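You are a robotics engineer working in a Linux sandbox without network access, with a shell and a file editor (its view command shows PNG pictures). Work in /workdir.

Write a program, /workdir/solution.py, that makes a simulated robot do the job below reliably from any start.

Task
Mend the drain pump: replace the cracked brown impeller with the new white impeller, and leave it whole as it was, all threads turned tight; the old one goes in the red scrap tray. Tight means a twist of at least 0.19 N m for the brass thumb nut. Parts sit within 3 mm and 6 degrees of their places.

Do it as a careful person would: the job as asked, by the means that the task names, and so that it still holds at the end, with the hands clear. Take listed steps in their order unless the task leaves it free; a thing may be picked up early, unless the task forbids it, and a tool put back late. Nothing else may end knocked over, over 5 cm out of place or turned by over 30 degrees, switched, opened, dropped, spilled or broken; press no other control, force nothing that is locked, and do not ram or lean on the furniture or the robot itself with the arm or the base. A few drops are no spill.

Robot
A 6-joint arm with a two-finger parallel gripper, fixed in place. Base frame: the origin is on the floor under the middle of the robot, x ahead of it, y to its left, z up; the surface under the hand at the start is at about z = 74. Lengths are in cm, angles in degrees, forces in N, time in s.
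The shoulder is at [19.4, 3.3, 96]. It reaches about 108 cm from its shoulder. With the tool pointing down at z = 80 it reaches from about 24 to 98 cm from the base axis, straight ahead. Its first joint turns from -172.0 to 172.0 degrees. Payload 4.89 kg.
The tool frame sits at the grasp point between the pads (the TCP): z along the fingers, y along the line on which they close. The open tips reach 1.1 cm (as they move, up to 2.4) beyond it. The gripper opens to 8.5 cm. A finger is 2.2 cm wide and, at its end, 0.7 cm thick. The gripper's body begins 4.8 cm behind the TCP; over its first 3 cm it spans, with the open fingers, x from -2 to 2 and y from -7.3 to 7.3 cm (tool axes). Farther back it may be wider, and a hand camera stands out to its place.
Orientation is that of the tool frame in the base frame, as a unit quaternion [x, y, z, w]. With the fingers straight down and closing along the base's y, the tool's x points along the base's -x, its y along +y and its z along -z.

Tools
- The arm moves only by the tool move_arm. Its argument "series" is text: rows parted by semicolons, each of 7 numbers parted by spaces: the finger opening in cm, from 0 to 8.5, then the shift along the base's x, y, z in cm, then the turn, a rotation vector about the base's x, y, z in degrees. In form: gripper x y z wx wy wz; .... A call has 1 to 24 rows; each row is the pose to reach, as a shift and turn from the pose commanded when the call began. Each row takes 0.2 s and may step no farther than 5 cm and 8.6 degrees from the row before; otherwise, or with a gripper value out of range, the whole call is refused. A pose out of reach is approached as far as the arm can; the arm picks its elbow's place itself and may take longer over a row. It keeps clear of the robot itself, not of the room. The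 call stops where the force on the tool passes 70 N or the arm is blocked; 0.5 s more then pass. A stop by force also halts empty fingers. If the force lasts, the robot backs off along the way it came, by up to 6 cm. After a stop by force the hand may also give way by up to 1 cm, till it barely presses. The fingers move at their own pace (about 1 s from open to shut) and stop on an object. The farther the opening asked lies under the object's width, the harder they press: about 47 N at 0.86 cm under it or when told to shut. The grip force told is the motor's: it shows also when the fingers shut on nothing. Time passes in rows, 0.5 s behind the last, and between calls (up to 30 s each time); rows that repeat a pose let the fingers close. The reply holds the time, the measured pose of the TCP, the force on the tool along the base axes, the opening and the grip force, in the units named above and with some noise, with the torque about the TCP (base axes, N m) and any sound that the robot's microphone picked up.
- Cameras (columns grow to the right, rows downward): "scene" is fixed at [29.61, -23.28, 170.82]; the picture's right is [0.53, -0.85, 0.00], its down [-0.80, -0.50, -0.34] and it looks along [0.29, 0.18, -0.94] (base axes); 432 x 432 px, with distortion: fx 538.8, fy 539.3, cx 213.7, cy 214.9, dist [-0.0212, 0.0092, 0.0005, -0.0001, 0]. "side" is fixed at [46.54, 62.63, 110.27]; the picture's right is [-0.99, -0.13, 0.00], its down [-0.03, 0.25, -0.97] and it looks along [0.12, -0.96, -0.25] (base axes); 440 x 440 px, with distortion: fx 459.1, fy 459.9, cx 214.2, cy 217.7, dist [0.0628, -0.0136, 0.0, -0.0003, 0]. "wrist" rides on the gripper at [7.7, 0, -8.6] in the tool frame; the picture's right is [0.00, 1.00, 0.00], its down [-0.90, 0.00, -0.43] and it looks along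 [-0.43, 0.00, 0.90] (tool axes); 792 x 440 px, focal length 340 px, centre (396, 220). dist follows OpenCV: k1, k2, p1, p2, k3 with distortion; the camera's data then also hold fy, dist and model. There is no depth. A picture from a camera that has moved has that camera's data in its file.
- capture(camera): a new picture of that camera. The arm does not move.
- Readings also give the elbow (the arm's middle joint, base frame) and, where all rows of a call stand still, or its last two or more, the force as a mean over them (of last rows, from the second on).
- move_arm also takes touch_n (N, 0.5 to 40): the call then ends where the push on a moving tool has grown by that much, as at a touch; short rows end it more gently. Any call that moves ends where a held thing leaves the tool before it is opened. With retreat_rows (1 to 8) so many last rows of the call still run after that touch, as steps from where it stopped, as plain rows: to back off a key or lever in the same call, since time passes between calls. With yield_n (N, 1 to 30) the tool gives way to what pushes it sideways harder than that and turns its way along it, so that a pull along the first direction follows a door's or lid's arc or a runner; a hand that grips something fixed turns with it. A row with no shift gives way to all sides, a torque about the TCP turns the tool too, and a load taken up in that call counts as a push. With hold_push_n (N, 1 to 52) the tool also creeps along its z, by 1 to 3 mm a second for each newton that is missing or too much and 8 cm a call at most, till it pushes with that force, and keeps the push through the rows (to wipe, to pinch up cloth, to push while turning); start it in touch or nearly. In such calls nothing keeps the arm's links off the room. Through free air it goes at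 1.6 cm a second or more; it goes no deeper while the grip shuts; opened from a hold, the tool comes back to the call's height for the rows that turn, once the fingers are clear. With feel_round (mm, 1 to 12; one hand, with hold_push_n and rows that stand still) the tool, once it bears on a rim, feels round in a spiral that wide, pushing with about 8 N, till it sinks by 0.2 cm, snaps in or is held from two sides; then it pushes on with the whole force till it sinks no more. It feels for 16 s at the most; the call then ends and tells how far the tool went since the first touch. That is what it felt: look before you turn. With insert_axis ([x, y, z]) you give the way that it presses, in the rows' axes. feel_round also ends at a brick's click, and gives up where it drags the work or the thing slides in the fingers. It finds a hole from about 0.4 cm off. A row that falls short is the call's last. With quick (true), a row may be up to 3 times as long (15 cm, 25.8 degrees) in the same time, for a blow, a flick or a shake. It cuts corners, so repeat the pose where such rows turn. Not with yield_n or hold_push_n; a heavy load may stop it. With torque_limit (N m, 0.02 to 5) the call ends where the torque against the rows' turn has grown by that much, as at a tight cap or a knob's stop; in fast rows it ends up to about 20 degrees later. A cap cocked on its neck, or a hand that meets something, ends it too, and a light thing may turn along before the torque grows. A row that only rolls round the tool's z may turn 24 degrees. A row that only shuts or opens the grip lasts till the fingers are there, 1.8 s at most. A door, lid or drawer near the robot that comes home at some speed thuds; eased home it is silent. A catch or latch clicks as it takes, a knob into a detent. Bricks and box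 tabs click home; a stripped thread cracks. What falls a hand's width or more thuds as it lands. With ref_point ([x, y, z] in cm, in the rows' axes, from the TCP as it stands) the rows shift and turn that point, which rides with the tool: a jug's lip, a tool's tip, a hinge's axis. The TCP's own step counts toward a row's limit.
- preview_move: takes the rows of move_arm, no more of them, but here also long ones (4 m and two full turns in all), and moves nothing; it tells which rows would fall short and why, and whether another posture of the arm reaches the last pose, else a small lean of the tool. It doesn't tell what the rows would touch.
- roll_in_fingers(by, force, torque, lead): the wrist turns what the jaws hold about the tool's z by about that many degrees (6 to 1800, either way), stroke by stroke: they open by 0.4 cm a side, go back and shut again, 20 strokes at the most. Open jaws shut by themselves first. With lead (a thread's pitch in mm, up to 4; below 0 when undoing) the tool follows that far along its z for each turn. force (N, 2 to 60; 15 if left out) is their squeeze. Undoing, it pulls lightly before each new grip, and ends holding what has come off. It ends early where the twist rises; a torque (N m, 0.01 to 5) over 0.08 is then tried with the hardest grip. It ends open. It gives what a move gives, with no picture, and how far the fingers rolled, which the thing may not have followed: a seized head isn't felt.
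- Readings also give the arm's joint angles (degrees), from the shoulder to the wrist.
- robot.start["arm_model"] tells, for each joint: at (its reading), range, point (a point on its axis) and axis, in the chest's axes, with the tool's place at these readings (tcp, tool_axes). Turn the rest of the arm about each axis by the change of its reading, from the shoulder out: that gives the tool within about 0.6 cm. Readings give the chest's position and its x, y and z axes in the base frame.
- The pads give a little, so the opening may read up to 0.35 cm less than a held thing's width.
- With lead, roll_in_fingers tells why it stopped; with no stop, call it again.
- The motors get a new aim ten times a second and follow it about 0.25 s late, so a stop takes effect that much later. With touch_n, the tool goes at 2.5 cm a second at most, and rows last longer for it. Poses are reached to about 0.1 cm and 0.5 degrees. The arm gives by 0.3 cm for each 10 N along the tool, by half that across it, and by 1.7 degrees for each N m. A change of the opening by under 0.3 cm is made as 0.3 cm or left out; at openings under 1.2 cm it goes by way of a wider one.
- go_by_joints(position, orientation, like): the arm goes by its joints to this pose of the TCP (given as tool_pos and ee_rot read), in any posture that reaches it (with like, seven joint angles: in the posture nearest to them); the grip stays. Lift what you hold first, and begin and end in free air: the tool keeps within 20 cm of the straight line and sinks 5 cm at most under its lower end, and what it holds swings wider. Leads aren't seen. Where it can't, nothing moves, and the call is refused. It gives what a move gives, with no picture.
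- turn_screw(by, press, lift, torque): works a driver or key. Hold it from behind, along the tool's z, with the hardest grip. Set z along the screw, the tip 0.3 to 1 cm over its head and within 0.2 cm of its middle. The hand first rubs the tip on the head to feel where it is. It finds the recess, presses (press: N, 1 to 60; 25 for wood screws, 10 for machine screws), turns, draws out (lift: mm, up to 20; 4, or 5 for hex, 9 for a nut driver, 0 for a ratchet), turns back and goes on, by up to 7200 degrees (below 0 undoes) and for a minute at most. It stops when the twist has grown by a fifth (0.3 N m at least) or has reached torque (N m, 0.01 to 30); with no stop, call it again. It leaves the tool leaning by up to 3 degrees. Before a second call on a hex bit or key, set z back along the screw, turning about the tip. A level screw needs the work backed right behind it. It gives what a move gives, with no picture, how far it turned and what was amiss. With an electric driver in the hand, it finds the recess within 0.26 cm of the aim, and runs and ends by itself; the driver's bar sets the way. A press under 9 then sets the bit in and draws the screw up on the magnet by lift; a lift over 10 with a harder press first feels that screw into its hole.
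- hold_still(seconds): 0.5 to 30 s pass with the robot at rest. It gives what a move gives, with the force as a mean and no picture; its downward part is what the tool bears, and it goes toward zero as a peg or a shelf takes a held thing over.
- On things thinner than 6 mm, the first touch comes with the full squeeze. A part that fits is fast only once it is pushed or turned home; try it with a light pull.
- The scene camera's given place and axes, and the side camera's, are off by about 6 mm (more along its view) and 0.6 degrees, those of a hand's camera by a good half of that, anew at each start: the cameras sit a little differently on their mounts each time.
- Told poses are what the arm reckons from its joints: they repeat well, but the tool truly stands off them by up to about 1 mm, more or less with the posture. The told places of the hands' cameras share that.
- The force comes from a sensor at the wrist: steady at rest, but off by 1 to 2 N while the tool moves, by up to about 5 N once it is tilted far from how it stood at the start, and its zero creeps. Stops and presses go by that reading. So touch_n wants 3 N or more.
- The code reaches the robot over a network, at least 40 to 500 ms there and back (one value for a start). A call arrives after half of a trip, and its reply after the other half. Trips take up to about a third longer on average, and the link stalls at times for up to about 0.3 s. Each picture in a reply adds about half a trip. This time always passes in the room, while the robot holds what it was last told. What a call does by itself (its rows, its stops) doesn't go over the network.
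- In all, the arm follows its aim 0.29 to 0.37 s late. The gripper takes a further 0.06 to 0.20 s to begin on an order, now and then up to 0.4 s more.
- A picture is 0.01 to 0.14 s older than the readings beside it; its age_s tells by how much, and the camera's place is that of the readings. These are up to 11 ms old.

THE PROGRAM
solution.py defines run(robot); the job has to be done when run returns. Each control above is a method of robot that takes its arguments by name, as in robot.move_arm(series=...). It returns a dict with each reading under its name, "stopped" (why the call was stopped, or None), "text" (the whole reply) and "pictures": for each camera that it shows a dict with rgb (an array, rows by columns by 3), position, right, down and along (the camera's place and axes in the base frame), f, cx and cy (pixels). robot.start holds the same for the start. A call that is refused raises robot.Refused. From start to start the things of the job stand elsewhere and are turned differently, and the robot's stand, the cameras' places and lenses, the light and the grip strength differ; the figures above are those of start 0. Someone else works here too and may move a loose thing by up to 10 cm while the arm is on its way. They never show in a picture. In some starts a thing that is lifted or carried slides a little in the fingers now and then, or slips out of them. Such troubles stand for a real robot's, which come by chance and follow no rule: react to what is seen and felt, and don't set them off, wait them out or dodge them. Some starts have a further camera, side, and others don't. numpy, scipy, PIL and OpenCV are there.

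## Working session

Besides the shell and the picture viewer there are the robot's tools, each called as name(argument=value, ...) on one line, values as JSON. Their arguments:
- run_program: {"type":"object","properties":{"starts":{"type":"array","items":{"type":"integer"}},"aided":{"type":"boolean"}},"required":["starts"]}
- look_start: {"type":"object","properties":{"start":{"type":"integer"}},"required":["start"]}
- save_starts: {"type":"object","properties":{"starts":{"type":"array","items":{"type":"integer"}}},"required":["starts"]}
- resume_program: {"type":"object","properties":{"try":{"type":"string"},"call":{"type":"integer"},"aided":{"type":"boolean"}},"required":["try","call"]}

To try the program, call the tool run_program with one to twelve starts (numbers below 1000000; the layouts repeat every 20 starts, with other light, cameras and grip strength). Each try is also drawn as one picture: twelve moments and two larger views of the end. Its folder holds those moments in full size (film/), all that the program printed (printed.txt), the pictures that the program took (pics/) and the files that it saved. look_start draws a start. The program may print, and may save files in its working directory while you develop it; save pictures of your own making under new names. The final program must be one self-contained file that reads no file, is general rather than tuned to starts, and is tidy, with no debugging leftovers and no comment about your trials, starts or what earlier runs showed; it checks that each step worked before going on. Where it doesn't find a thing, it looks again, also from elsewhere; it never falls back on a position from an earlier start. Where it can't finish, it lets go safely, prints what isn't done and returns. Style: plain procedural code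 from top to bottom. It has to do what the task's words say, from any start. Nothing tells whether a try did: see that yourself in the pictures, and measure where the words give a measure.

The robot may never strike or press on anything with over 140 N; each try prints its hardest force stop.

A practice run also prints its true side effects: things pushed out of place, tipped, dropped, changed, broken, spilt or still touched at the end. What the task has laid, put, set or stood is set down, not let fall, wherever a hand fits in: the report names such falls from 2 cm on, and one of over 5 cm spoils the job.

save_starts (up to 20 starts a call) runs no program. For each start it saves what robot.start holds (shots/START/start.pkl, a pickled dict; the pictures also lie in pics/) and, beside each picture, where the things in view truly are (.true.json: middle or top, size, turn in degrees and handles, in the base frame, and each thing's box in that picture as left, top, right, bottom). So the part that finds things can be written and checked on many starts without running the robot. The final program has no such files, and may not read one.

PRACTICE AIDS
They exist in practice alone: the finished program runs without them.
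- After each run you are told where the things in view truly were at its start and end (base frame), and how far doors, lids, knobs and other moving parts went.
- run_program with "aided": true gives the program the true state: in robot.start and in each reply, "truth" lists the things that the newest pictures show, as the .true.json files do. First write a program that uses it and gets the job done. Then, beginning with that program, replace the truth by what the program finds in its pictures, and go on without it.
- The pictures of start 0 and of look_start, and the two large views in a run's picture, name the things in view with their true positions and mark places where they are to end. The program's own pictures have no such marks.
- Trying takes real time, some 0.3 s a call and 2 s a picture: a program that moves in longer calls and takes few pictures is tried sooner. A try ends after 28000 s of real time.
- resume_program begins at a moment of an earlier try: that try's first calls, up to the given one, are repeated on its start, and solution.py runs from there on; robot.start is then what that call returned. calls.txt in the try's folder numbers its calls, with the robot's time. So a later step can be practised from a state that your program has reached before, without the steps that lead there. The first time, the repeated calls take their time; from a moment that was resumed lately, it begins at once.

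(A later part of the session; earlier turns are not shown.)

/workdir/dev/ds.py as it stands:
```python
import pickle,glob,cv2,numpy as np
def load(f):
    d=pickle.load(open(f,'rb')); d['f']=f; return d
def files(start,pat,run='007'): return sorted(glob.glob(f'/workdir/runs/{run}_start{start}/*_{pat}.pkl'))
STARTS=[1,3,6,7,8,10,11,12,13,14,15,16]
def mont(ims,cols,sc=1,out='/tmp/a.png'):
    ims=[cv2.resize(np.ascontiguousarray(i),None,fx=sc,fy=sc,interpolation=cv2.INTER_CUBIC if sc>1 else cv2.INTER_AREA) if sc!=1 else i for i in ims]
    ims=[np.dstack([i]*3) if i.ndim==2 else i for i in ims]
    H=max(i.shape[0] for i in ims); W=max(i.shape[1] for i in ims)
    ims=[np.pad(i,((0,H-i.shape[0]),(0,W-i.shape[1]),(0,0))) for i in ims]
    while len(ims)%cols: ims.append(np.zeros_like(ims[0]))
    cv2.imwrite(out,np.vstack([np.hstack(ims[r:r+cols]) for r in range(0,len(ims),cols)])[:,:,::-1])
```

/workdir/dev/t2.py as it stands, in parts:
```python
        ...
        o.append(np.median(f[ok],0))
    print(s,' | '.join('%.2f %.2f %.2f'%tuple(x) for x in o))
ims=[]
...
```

View /tmp/a.png

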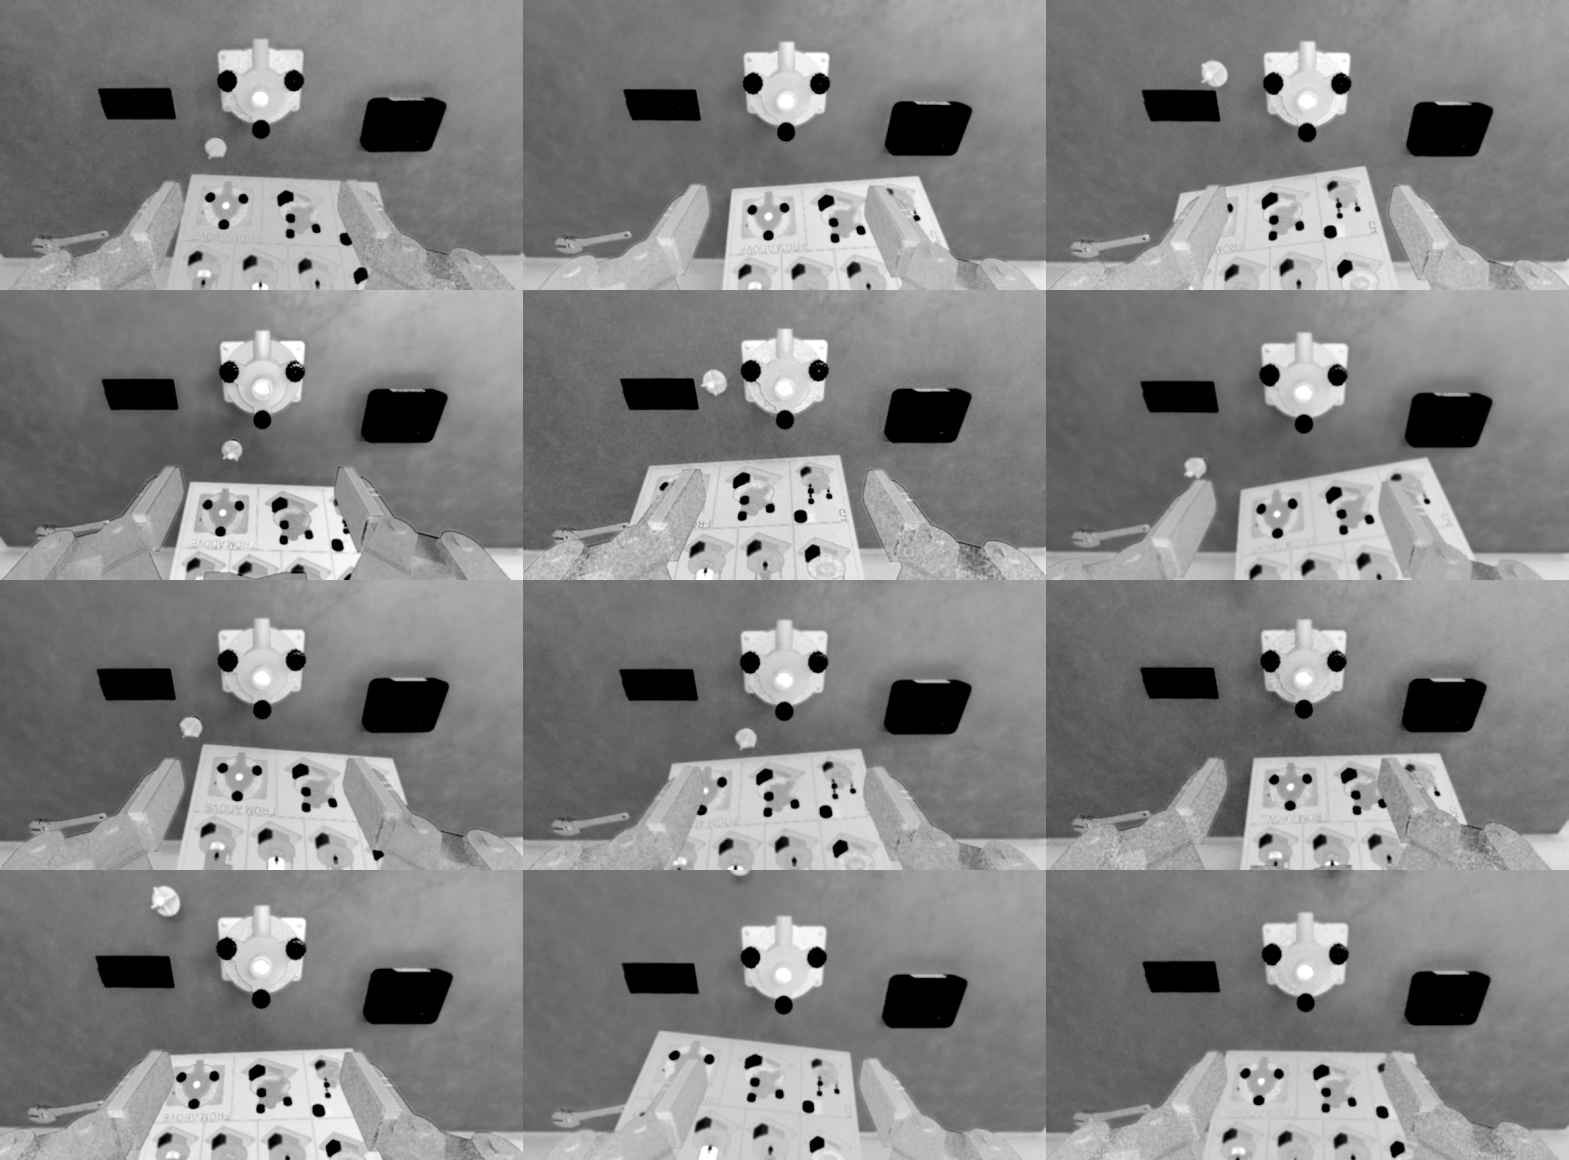

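```bash
cd /workdir/dev; cat > v0.py <<'E'
import numpy as np, cv2
from scipy.spatial.transform import Rotation as Rot
from scipy.optimize import least_squares
S={'mount':np.zeros(6)}
def frame(v,mount=None):
    m=S['mount'] if mount is None else mount
    return Rot.from_rotvec(m[3:],degrees=True).as_matrix()@v['axes'], v['place']+m[:3]@v['axes']
def project(v,P,mount=None):
    A,o=frame(v,mount); q=(np.asarray(P,float)-o)@A.T
    return q[...,:2]/q[...,2:]*v['f']+v['centre']
def on_level(v,uv,z):
    A,o=frame(v); d=np.append((np.asarray(uv,float)-v['centre'])/v['f'],1)@A
    return o+d*(z-o[2])/d[2]
def view(pic):
    rgb=pic['rgb'].astype(np.float32)
    g=np.log(cv2.GaussianBlur(rgb,(0,0),.9)+4)
    F=np.dstack([g[...,1],g[...,0]-g[...,1],g[...,2]-g[...,1]])
    small=F[4::8,4::8]; ok=(small[...,0]>4.2)&(small[...,2]<-.05)&(small[...,2]>-.5)&(small[...,1]<.25)
    bg=np.median(small[ok],0)+0*small; mid=bg.copy()
    for i in range(3):
        w=(ok&(np.abs(small-bg)[...,1:].max(2)<.05)).astype(np.float32)[...,None]
        bg=(cv2.GaussianBlur(small*w,(0,0),6)+.01*mid)/(cv2.GaussianBlur(w,(0,0),6)[...,None]+.01)
    D=F-cv2.resize(bg,F.shape[1::-1])
    return dict(rgb=rgb,D=D,axes=np.array([pic['right'],pic['down'],pic['along']]),place=np.array(pic['position']),f=pic['f'],centre=np.array([pic['cx'],pic['cy']]))
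def rz(a): return Rot.from_euler('z',a,degrees=True).as_matrix()
STUDS=np.array([[0,5.1,0],[-4.62,-2.155,0],[4.62,-2.155,0]])
E
cat > t3.py <<'E'
from ds import *
from v0 import *
def at(v,P):
    u=project(v,P).round().astype(int); return v['D'][u[1],u[0]]
for s in STARTS[::2]:
    d=load(files(s,'c0')[0]); v=view(d['pic']); T={t['name']:t for t in d['truth']}
    L,a,b=cv2.split(v['D'])
    o=[]
    for n,dz,r in [('brass thumb nut',0,10),('wooden impeller stand',0,12),('red scrap tray',0,20),('grey pump housing',0,8),('new white impeller',1.5,8)]:
        if n not in T: continue
        p=np.array(T[n]['centre'])+[0,0,dz]
        if 'hous' in n: p=p+rz(T[n]['yaw'])@[0,-3,0]
        u=project(v,p).round().astype(int); X=v['D'][max(0,u[1]-r):u[1]+r,u[0]-r:u[0]+r].reshape(-1,3)
        if len(X): o.append(n[:5]+' '+' '.join('%.2f/%.2f'%tuple(np.percentile(X[:,i],[10,90])) for i in range(3)))
    for t,n,r in [('near_strai','blue lint strainer',3),('at_nut','brass thumb nut',22),('near_crack','cracked brown impeller',14)]:
        d=load(files(s,t)[0]); v=view(d['pic']); p=min([t['centre'] for t in d['truth'] if t['name']==n],key=lambda c:np.linalg.norm(np.array(c)-d['r']['tool_pos']))
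        u=project(v,np.array(p)+[0,0,1.7*(n[1]!='r')+2*(n[0]=='c')]).round().astype(int); X=v['D'][max(0,u[1]-r):u[1]+r,u[0]-r:u[0]+r].reshape(-1,3)
        o.append(n[:5]+' '+' '.join('%.2f/%.2f'%tuple(np.percentile(X[:,i],[10,90])) for i in range(3)))
    print(s,' | '.join(o))
ims=[]
for s in [1,7,8,16]:
    ims+=[load(files(s,'grip_nut')[0])['pic']['rgb'][220:340,336:456],load(files(s,'cal')[0])['pic']['rgb'][60:180,236:356],load(files(s,'at_white')[0])['pic']['rgb'][190:310,336:456],load(files(s,'near_crack')[0])['pic']['rgb'][150:270,336:456]]
mont(ims,4,3)
E
python t3.py
```

```text
1 brass -0.49/0.04 0.09/0.25 -0.97/-0.40 | woode -0.86/-0.62 0.24/0.26 -0.22/-0.17 | red s -0.99/-0.77 0.91/0.99 0.04/0.09 | grey  -0.12/0.10 -0.07/-0.06 0.11/0.13 | new w 0.06/0.40 -0.07/-0.06 0.14/0.16 | blue  -0.31/-0.27 -0.65/-0.57 0.66/0.68 | brass -0.56/0.19 0.18/0.30 -1.05/-0.78 | crack -0.96/-0.36 0.28/0.33 -0.27/-0.18
6 brass -0.44/0.20 0.04/0.24 -0.95/-0.35 | woode -0.78/-0.58 0.21/0.24 -0.19/-0.14 | red s -1.01/-0.78 0.93/1.01 0.06/0.10 | grey  -0.15/0.11 -0.08/-0.07 0.13/0.15 | new w -0.00/0.42 -0.09/-0.07 0.14/0.20 | blue  -0.28/-0.26 -0.66/-0.64 0.72/0.73 | brass -0.59/0.15 0.20/0.31 -1.15/-0.79 | crack -1.09/-0.38 0.26/0.31 -0.25/-0.17
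8 brass -0.55/0.01 0.12/0.25 -0.99/-0.39 | woode -0.84/-0.59 0.23/0.26 -0.20/-0.15 | red s -0.94/-0.79 0.93/1.00 0.05/0.10 | grey  -0.18/0.11 -0.08/-0.06 0.12/0.14 | new w -0.05/0.45 -0.10/-0.06 0.13/0.21 | blue  -0.40/-0.34 -0.65/-0.58 0.72/0.74 | brass -0.78/0.23 0.20/0.35 -1.05/-0.64 | crack -1.17/-0.42 0.25/0.31 -0.26/-0.17
11 brass -0.53/-0.03 0.11/0.25 -0.96/-0.34 | woode -0.81/-0.58 0.24/0.26 -0.21/-0.16 | red s -0.93/-0.75 0.88/0.97 0.03/0.08 | grey  -0.12/0.10 -0.07/-0.06 0.12/0.15 | new w 0.02/0.40 -0.09/-0.07 0.14/0.19 | blue  -0.30/-0.27 -0.64/-0.62 0.69/0.70 | brass -0.64/0.19 0.19/0.32 -1.10/-0.77 | crack -1.27/-0.40 0.27/0.31 -0.26/-0.17
13 brass -0.51/0.04 0.02/0.25 -0.94/-0.11 | woode -0.80/-0.61 0.25/0.28 -0.22/-0.17 | red s -0.99/-0.78 0.89/0.97 0.03/0.08 | grey  -0.13/0.09 -0.06/-0.04 0.11/0.14 | new w -0.07/0.05 -0.01/0.01 -0.02/0.01 | blue  -0.58/-0.28 -0.70/-0.57 0.67/0.74 | brass -0.45/0.18 0.19/0.29 -1.03/-0.77 | crack -0.98/-0.36 0.27/0.33 -0.26/-0.18
15 brass -0.80/0.15 -0.01/0.23 -0.89/0.06 | woode -0.80/-0.59 0.21/0.23 -0.18/-0.15 | red s -1.04/-0.77 0.92/1.00 0.06/0.09 | grey  -0.16/0.12 -0.08/-0.07 0.13/0.14 | new w -0.20/0.49 -0.07/0.01 -0.02/0.15 | blue  -0.40/-0.30 -0.68/-0.63 0.70/0.73 | brass -0.48/0.09 0.21/0.30 -1.08/-0.77 | crack -1.07/-0.40 0.25/0.30 -0.24/-0.14
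```

View /tmp/a.png

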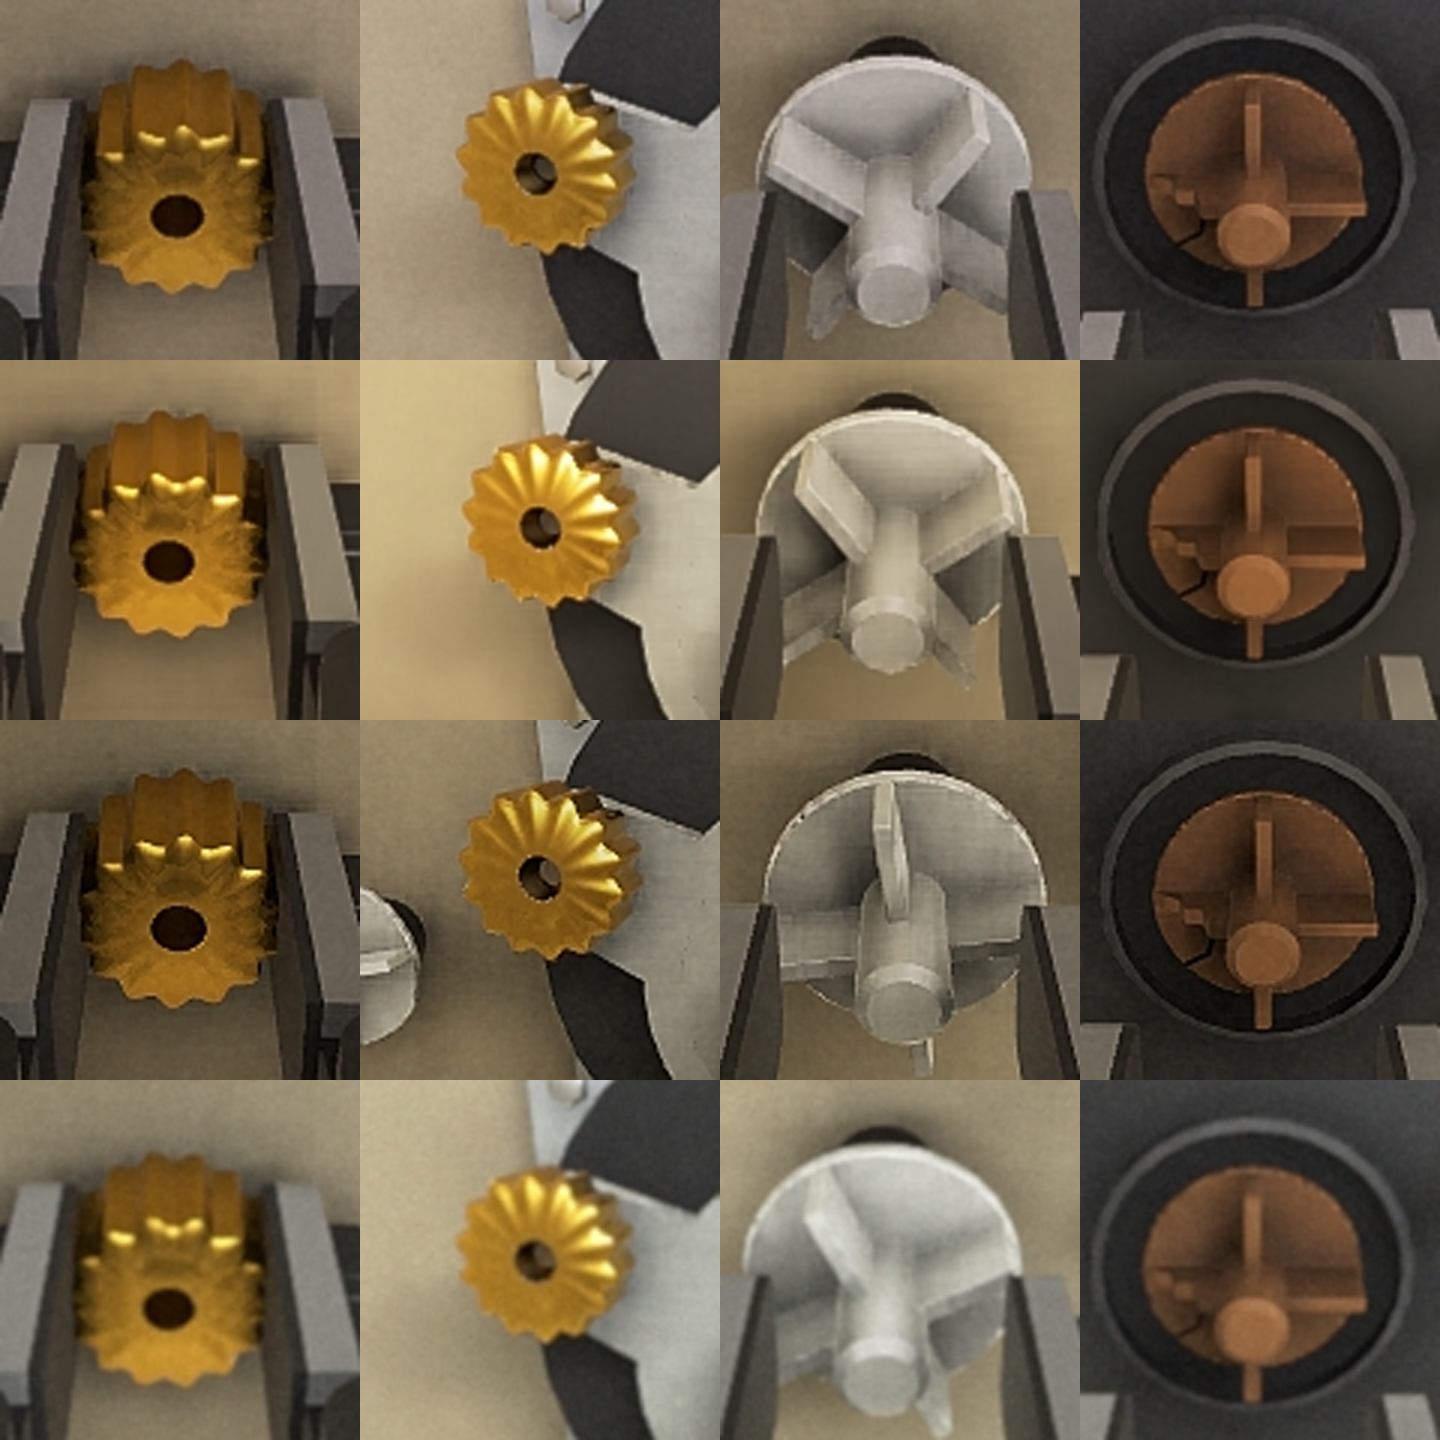

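```bash
cd /workdir/dev; cat >> v0.py <<'E'
def ring(r,z,at=(0,0),n=40,facing=0,half=180,sign=0):
    a=np.radians(facing+half*(2*(np.arange(n)+.5)/n-1)); c,s,o=np.cos(a),np.sin(a),np.ones(n)
    return np.column_stack([at[0]+r*c,at[1]+r*s,z*o,c,s,0*o,-s,c,0*o,sign*o])
def hidden(P,eye,solids):
    t=np.linspace(.12,8,60)[:,None,None]; d=eye-P; Q=P+t*d/np.linalg.norm(d,axis=1,keepdims=True)
    out=np.zeros(len(P),bool)
    for a,b,r in solids:
        a,b=np.array(a,float),np.array(b,float); L=np.linalg.norm(b-a); u=(b-a)/L; h=(Q-a)@u
        out|=((h>.02)&(h<L-.02)&(((Q-a)**2).sum(2)-h*h<(r-.03)**2)).any(0)
    return out
def sample(im,uv):
    uv=uv.astype(np.float32); return cv2.remap(im,uv[...,0],uv[...,1],cv2.INTER_LINEAR,borderMode=cv2.BORDER_REPLICATE)
def edges_of(v,E,solids,p,R,reach):
    E=E[~hidden(E[:,:3],(frame(v)[1]-p)@R,solids)]
    P=E[:,:3]@R.T+p; uv=project(v,P); t=project(v,P+.01*E[:,6:9]@R.T)-uv
    n=np.column_stack([t[:,1],-t[:,0]])/np.linalg.norm(t,axis=1,keepdims=True)
    n*=np.sign(((project(v,P+.01*E[:,3:6]@R.T)-uv)*n).sum(1))[:,None]
    s=np.arange(-reach-.75,reach+.8,.25)
    if 'sm' not in v: v['sm']=cv2.GaussianBlur(v['rgb'],(0,0),.6)
    prof=sample(v['sm'],uv[:,None]+s[:,None]*n[:,None]); g=prof[:,6:]-prof[:,:-6]; s=s[3:-3]
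    lum=g.mean(2); col=np.linalg.norm(g-lum[...,None],axis=2)
    resp=np.hypot(np.where(lum*E[:,9:]<0,0,lum),col)
    k=(resp*(1-.4*(s/reach)**2)).argmax(1); top=resp[np.arange(len(k)),k]
    w=np.clip(resp-.7*top[:,None],0,None)*(np.abs(s-s[k,None])<1.3)
    off=(w@s)/(w.sum(1)+1e-9)
    ok=(top>5)&(k>0)&(k<len(s)-1)&(uv>3).all(1)&(uv<np.array(v['rgb'].shape[1::-1])-4).all(1)
    return E[ok,:3],(uv+off[:,None]*n)[ok],n[ok],E[ok],len(E)
def blobs(mask,least):
    n,lab,st,c=cv2.connectedComponentsWithStats(mask.astype(np.uint8))
    return [(c[i],st[i,4]) for i in range(1,n) if st[i,4]>=least]
def brass(v):
    L,a,b=cv2.split(v['D']); m=((b<-.3)&(b<-1.6*a)).astype(np.uint8)
    for c in cv2.findContours(cv2.morphologyEx(m,cv2.MORPH_CLOSE,np.ones((3,3))),cv2.RETR_EXTERNAL,cv2.CHAIN_APPROX_SIMPLE)[0]: cv2.fillConvexPoly(m,cv2.convexHull(c),1)
    return m
E
cat > t4.py <<'E'
from ds import *
from v0 import *
import pickle
CAL={}
for s in STARTS:
    S['mount']=np.zeros(6)
    ds=[load(f) for f in files(s,'c0')[:1]+files(s,'cal')]; vs=[view(d['pic']) for d in ds]
    h=[t for t in ds[0]['truth'] if 'hous' in t['name']][0]; c=np.array([t for t in ds[0]['truth'] if 'strai' in t['name']][0]['centre'])
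    x=np.r_[np.zeros(6),c[:2],h['yaw']]
    obs=[]
    for v in vs:
        B=np.array([b[0] for b in blobs(brass(v),100)])
        for st in STUDS:
            u=project(v,st@rz(x[8]).T+[*x[6:8],84.8]); k=np.linalg.norm(B-u,axis=1).argmin()
            if np.linalg.norm(B[k]-u)<25: obs.append((v,st+[0,0,4.8],B[k]))
    f=lambda x:np.concatenate([project(v,P@rz(x[8]).T+[*x[6:8],80],x[:6])-u for v,P,u in obs]+[x[:6]/.4*.3])
    r=least_squares(f,x,loss='soft_l1'); x=r.x; x0=x.copy(); e0=r.fun.std()
    geo=np.array([.31,1.22,1.5,6.6,6.8,6.8,0,5.1,4.62,2.155]); x=np.r_[x,geo]
    def model(g):
        st=[(0,g[7]),(-g[8],-g[9]),(g[8],-g[9])]
        return np.vstack([ring(g[0],5.6,a,24,sign=1) for a in st]+[ring(g[1],g[4],sign=1),ring(g[2],g[5]),ring(g[3],g[6],n=120,sign=1)])
    sol=[((0,0,0),(0,0,4),3.4),((0,0,2),(0,-7.3,2),1.2)]+[(a+[0,0,3.3],a+[0,0,5.6],1.4) for a in STUDS]
    for reach in [3,2,1.5,1.5]:
        S['mount']=x[:6]; E=model(x[9:]); E=np.column_stack([E,np.arange(len(E))]); obs=[]
        for v in vs:
            E2=E[:,:10].copy(); P,uv,n,Eo,_=edges_of(v,E2,sol,np.array([*x[6:8],80]),rz(x[8]),reach)
            idx=[np.abs(E[:,:3]-q).sum(1).argmin() for q in P]; obs.append((v,idx,uv,n))
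        def f(x):
            M=model(x[9:])[:,:3]@rz(x[8]).T+[*x[6:8],80]
            return np.concatenate([((project(v,M[i],x[:6])-uv)*n).sum(1) for v,i,uv,n in obs]+[x[:6]/.4*.3])
        r=least_squares(f,x,loss='cauchy',f_scale=.4); x=r.x
    np.set_printoptions(precision=2,suppress=True,linewidth=200)
    print(s,x[:6],(x[6:9]-[*c[:2],h['yaw']]),x[9:],'%.2f %.2f'%(e0,np.median(np.abs(r.fun))),(x0-x[:9])[[0,1,2,6,7]])
    CAL[s]=x[:9]
pickle.dump(CAL,open('cal.pkl','wb'))
E
time python t4.py
```

```text
1 [ 0.05  0.11 -0.32  0.27 -0.22 -0.24] [-0.05 -0.04  0.1 ] [ 0.31  1.18  1.45  6.37  6.82  6.73 -0.07  5.11  4.63  2.15] 0.43 0.16 [-0.03 -0.04  0.19  0.01  0.01]
3 [-0.11 -0.07 -0.24  0.09  0.09  0.11] [ 0.01 -0.03 -0.1 ] [ 0.32  1.18  1.45  6.37  6.81  6.73 -0.03  5.1   4.62  2.15] 0.47 0.17 [-0.01 -0.04  0.19  0.    0.01]
6 [-0.15  0.05  0.21 -0.18 -0.57  0.16] [-0.   -0.02  0.27] [ 0.3   1.17  1.45  6.36  6.82  6.74 -0.04  5.11  4.62  2.15] 0.48 0.16 [-0.02 -0.06  0.21  0.    0.01]
7 [ 0.25  0.27 -0.57  0.23  0.33  0.07] [-0.02 -0.    0.08] [ 0.31  1.18  1.45  6.37  6.82  6.73 -0.03  5.11  4.63  2.16] 0.52 0.14 [-0.08 -0.01  0.17  0.01  0.  ]
8 [ 0.04  0.29  0.05  0.06 -0.2   0.51] [-0.07  0.09  0.38] [ 0.32  1.19  1.45  6.38  6.81  6.73 -0.05  5.11  4.63  2.16] 0.52 0.14 [-0.   -0.05  0.24 -0.    0.  ]
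10 [ 0.55 -0.15  0.27 -0.29 -0.08  0.07] [-0.05  0.01 -0.2 ] [ 0.29  1.16  1.46  6.37  6.84  6.74 -0.1   5.11  4.63  2.16] 0.72 0.20 [-0.05 -0.03  0.2   0.01  0.01]
11 [-0.09  0.26  0.12  0.26 -0.1  -0.11] [0.01 0.01 0.14] [ 0.31  1.18  1.46  6.39  6.82  6.73 -0.06  5.12  4.65  2.16] 0.56 0.20 [-0.02 -0.04  0.25  0.01  0.01]
12 [ 0.08 -0.15  0.12  0.37 -0.07  0.17] [0.02 0.04 0.23] [ 0.3   1.17  1.45  6.36  6.81  6.72 -0.02  5.11  4.63  2.16] 0.47 0.17 [-0.03 -0.03  0.18  0.01 -0.01]
13 [ 0.17  0.2  -0.62  0.34 -0.59 -0.05] [ 0.01  0.04 -0.05] [ 0.3   1.17  1.46  6.4   6.83  6.75 -0.11  5.12  4.64  2.17] 0.57 0.18 [-0.08 -0.02  0.19  0.02  0.  ]
14 [ 0.27  0.17  0.71  0.49 -0.04  0.57] [-0.06  0.02  0.15] [ 0.3   1.17  1.45  6.35  6.82  6.73 -0.01  5.11  4.63  2.15] 0.55 0.17 [-0.05 -0.03  0.21  0.01  0.  ]
15 [ 0.01 -0.28 -0.43 -0.15 -0.52  0.15] [ 0.05 -0.04  0.11] [ 0.3   1.17  1.45  6.34  6.82  6.72 -0.01  5.09  4.61  2.15] 0.45 0.16 [-0.01 -0.06  0.18 -0.    0.  ]
16 [ 0.06  0.15 -0.09 -0.15 -0.49 -0.02] [ 0.02  0.14 -0.05] [ 0.29  1.16  1.45  6.35  6.84  6.74 -0.08  5.08  4.6   2.15] 0.52 0.17 [-0.06 -0.03  0.12  0.01 -0.  ]
real	0m5.257s
user	0m9.704s
sys	0m0.190s
```

```bash
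cd /workdir/dev; cat > t5.py <<'E'
from ds import *
from v0 import *
import pickle,sys
np.set_printoptions(precision=2,suppress=True,linewidth=200)
CAL=pickle.load(open('cal.pkl','rb'))
ang=[90,205,-25]
M={
'hous':([.4,4.,1.05,4.,3.4,3.9],lambda g:np.vstack([ring(g[0],g[1],a[:2],24,sign=1) for a in STUDS]+[ring(g[2],g[3],a[:2],24,f,70) for a,f in zip(STUDS,ang)]+[ring(1.175,6.82,sign=1),ring(g[4],g[5],n=80)]),[((0,0,0),(0,0,3.8),3.3),((0,0,4),(0,0,6.7),1.45),((0,0,2),(0,-7.3,2),1.2)],3.4),
'strai':([2.65,3.4,2.35,2.65,0.],lambda g:np.vstack([ring(g[0],g[1],n=80),ring(g[2],g[1],n=80),ring(g[3],g[4],n=80)]),[((0,0,0),(0,0,3.3),2.55)],1.7),
'white':([2.,3.4,.5,6.1,.9,0.05],lambda g:np.vstack([ring(g[0],g[1],n=80,sign=-1),ring(g[2],g[3],n=30),ring(g[4],g[5],n=40,sign=1)]),[((0,0,0),(0,0,3.3),.85),((0,0,3.3),(0,0,3.5),1.9),((0,0,3.5),(0,0,6),.55)],3.05),
'nut':([.31,1.6],lambda g:np.vstack([ring(g[0],g[1],sign=1)]),[],.8),
}
ims=[]
for key,(g,model,sol,half) in M.items():
  G=[]
  for s in STARTS:
    S['mount']=CAL[s][:6]
    ds=[load(files(s,t+'_'+key)[-1]) for t in ['far','near','at']]; vs=[view(d['pic']) for d in ds]
    t=min([t for t in ds[2]['truth'] if key in t['name']],key=lambda t:np.linalg.norm(np.array(t['centre'])-ds[2]['r']['tool_pos']))
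    p=np.array(t['centre'])+(rz(t['yaw'])@[0,.6,0] if key=='hous' else 0); x=np.r_[p[:2],t['yaw'],g]
    for reach in [4,3,2,1.5]:
        E=model(x[3:]); obs=[]
        for v in vs:
            P,uv,n,Eo,_=edges_of(v,E,sol,np.array([*x[:2],74]),rz(x[2]),reach)
            obs.append((v,[np.abs(E[:,:3]-q).sum(1).argmin() for q in P],uv,n))
        def f(x):
            Q=model(x[3:])[:,:3]@rz(x[2]).T+[*x[:2],74]
            return np.concatenate([((project(v,Q[i])-uv)*n).sum(1) for v,i,uv,n in obs]+[(x[2:]-np.r_[t['yaw'],g])*.3])
        r=least_squares(f,x,loss='cauchy',f_scale=.4); x=r.x
    G.append(np.r_[x[:2]-p[:2],x[3:],np.median(np.abs(r.fun))])
    if s in(1,7) and key!='nut':
      for k in (1,2):
        v,i,uv,n=obs[k]; c=project(v,[*x[:2],74+half]).astype(int); h=150 if key=='hous' else 95 if key=='strai' else 60; sc=195/h
        o=np.maximum(c-h,0); im=cv2.resize(v['rgb'][o[1]:o[1]+2*h,o[0]:o[0]+2*h].astype(np.uint8),None,fx=sc,fy=sc,interpolation=cv2.INTER_CUBIC)
        for u in project(v,model(x[3:])[i,:3]@rz(x[2]).T+[*x[:2],74]): cv2.circle(im,tuple(((u-o+.5)*sc).astype(int)),1,(255,0,0),-1)
        ims.append(im)
  G=np.array(G); print(key,np.median(G,0),G.std(0))
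mont(ims,4)
E
time python t5.py
```

```text
hous [-0.01  0.    0.37  4.02  1.11  4.01  3.5   4.02  0.17] [0.05 0.05 0.01 0.03 0.01 0.03 0.01 0.02 0.03]
strai [-0.03 -0.01  2.63  3.49  2.33  2.58 -0.08  0.17] [0.04 0.06 0.01 0.05 0.01 0.02 0.09 0.03]
white [0.02 0.05 2.04 3.42 0.47 6.07 0.95 0.12 0.24] [0.04 0.05 0.01 0.11 0.06 0.07 0.1  0.33 0.03]
nut [0.01 0.03 0.31 1.62 0.13] [0.04 0.05 0.01 0.05 0.05]
real	0m5.829s
user	0m5.680s
sys	0m0.367s
```

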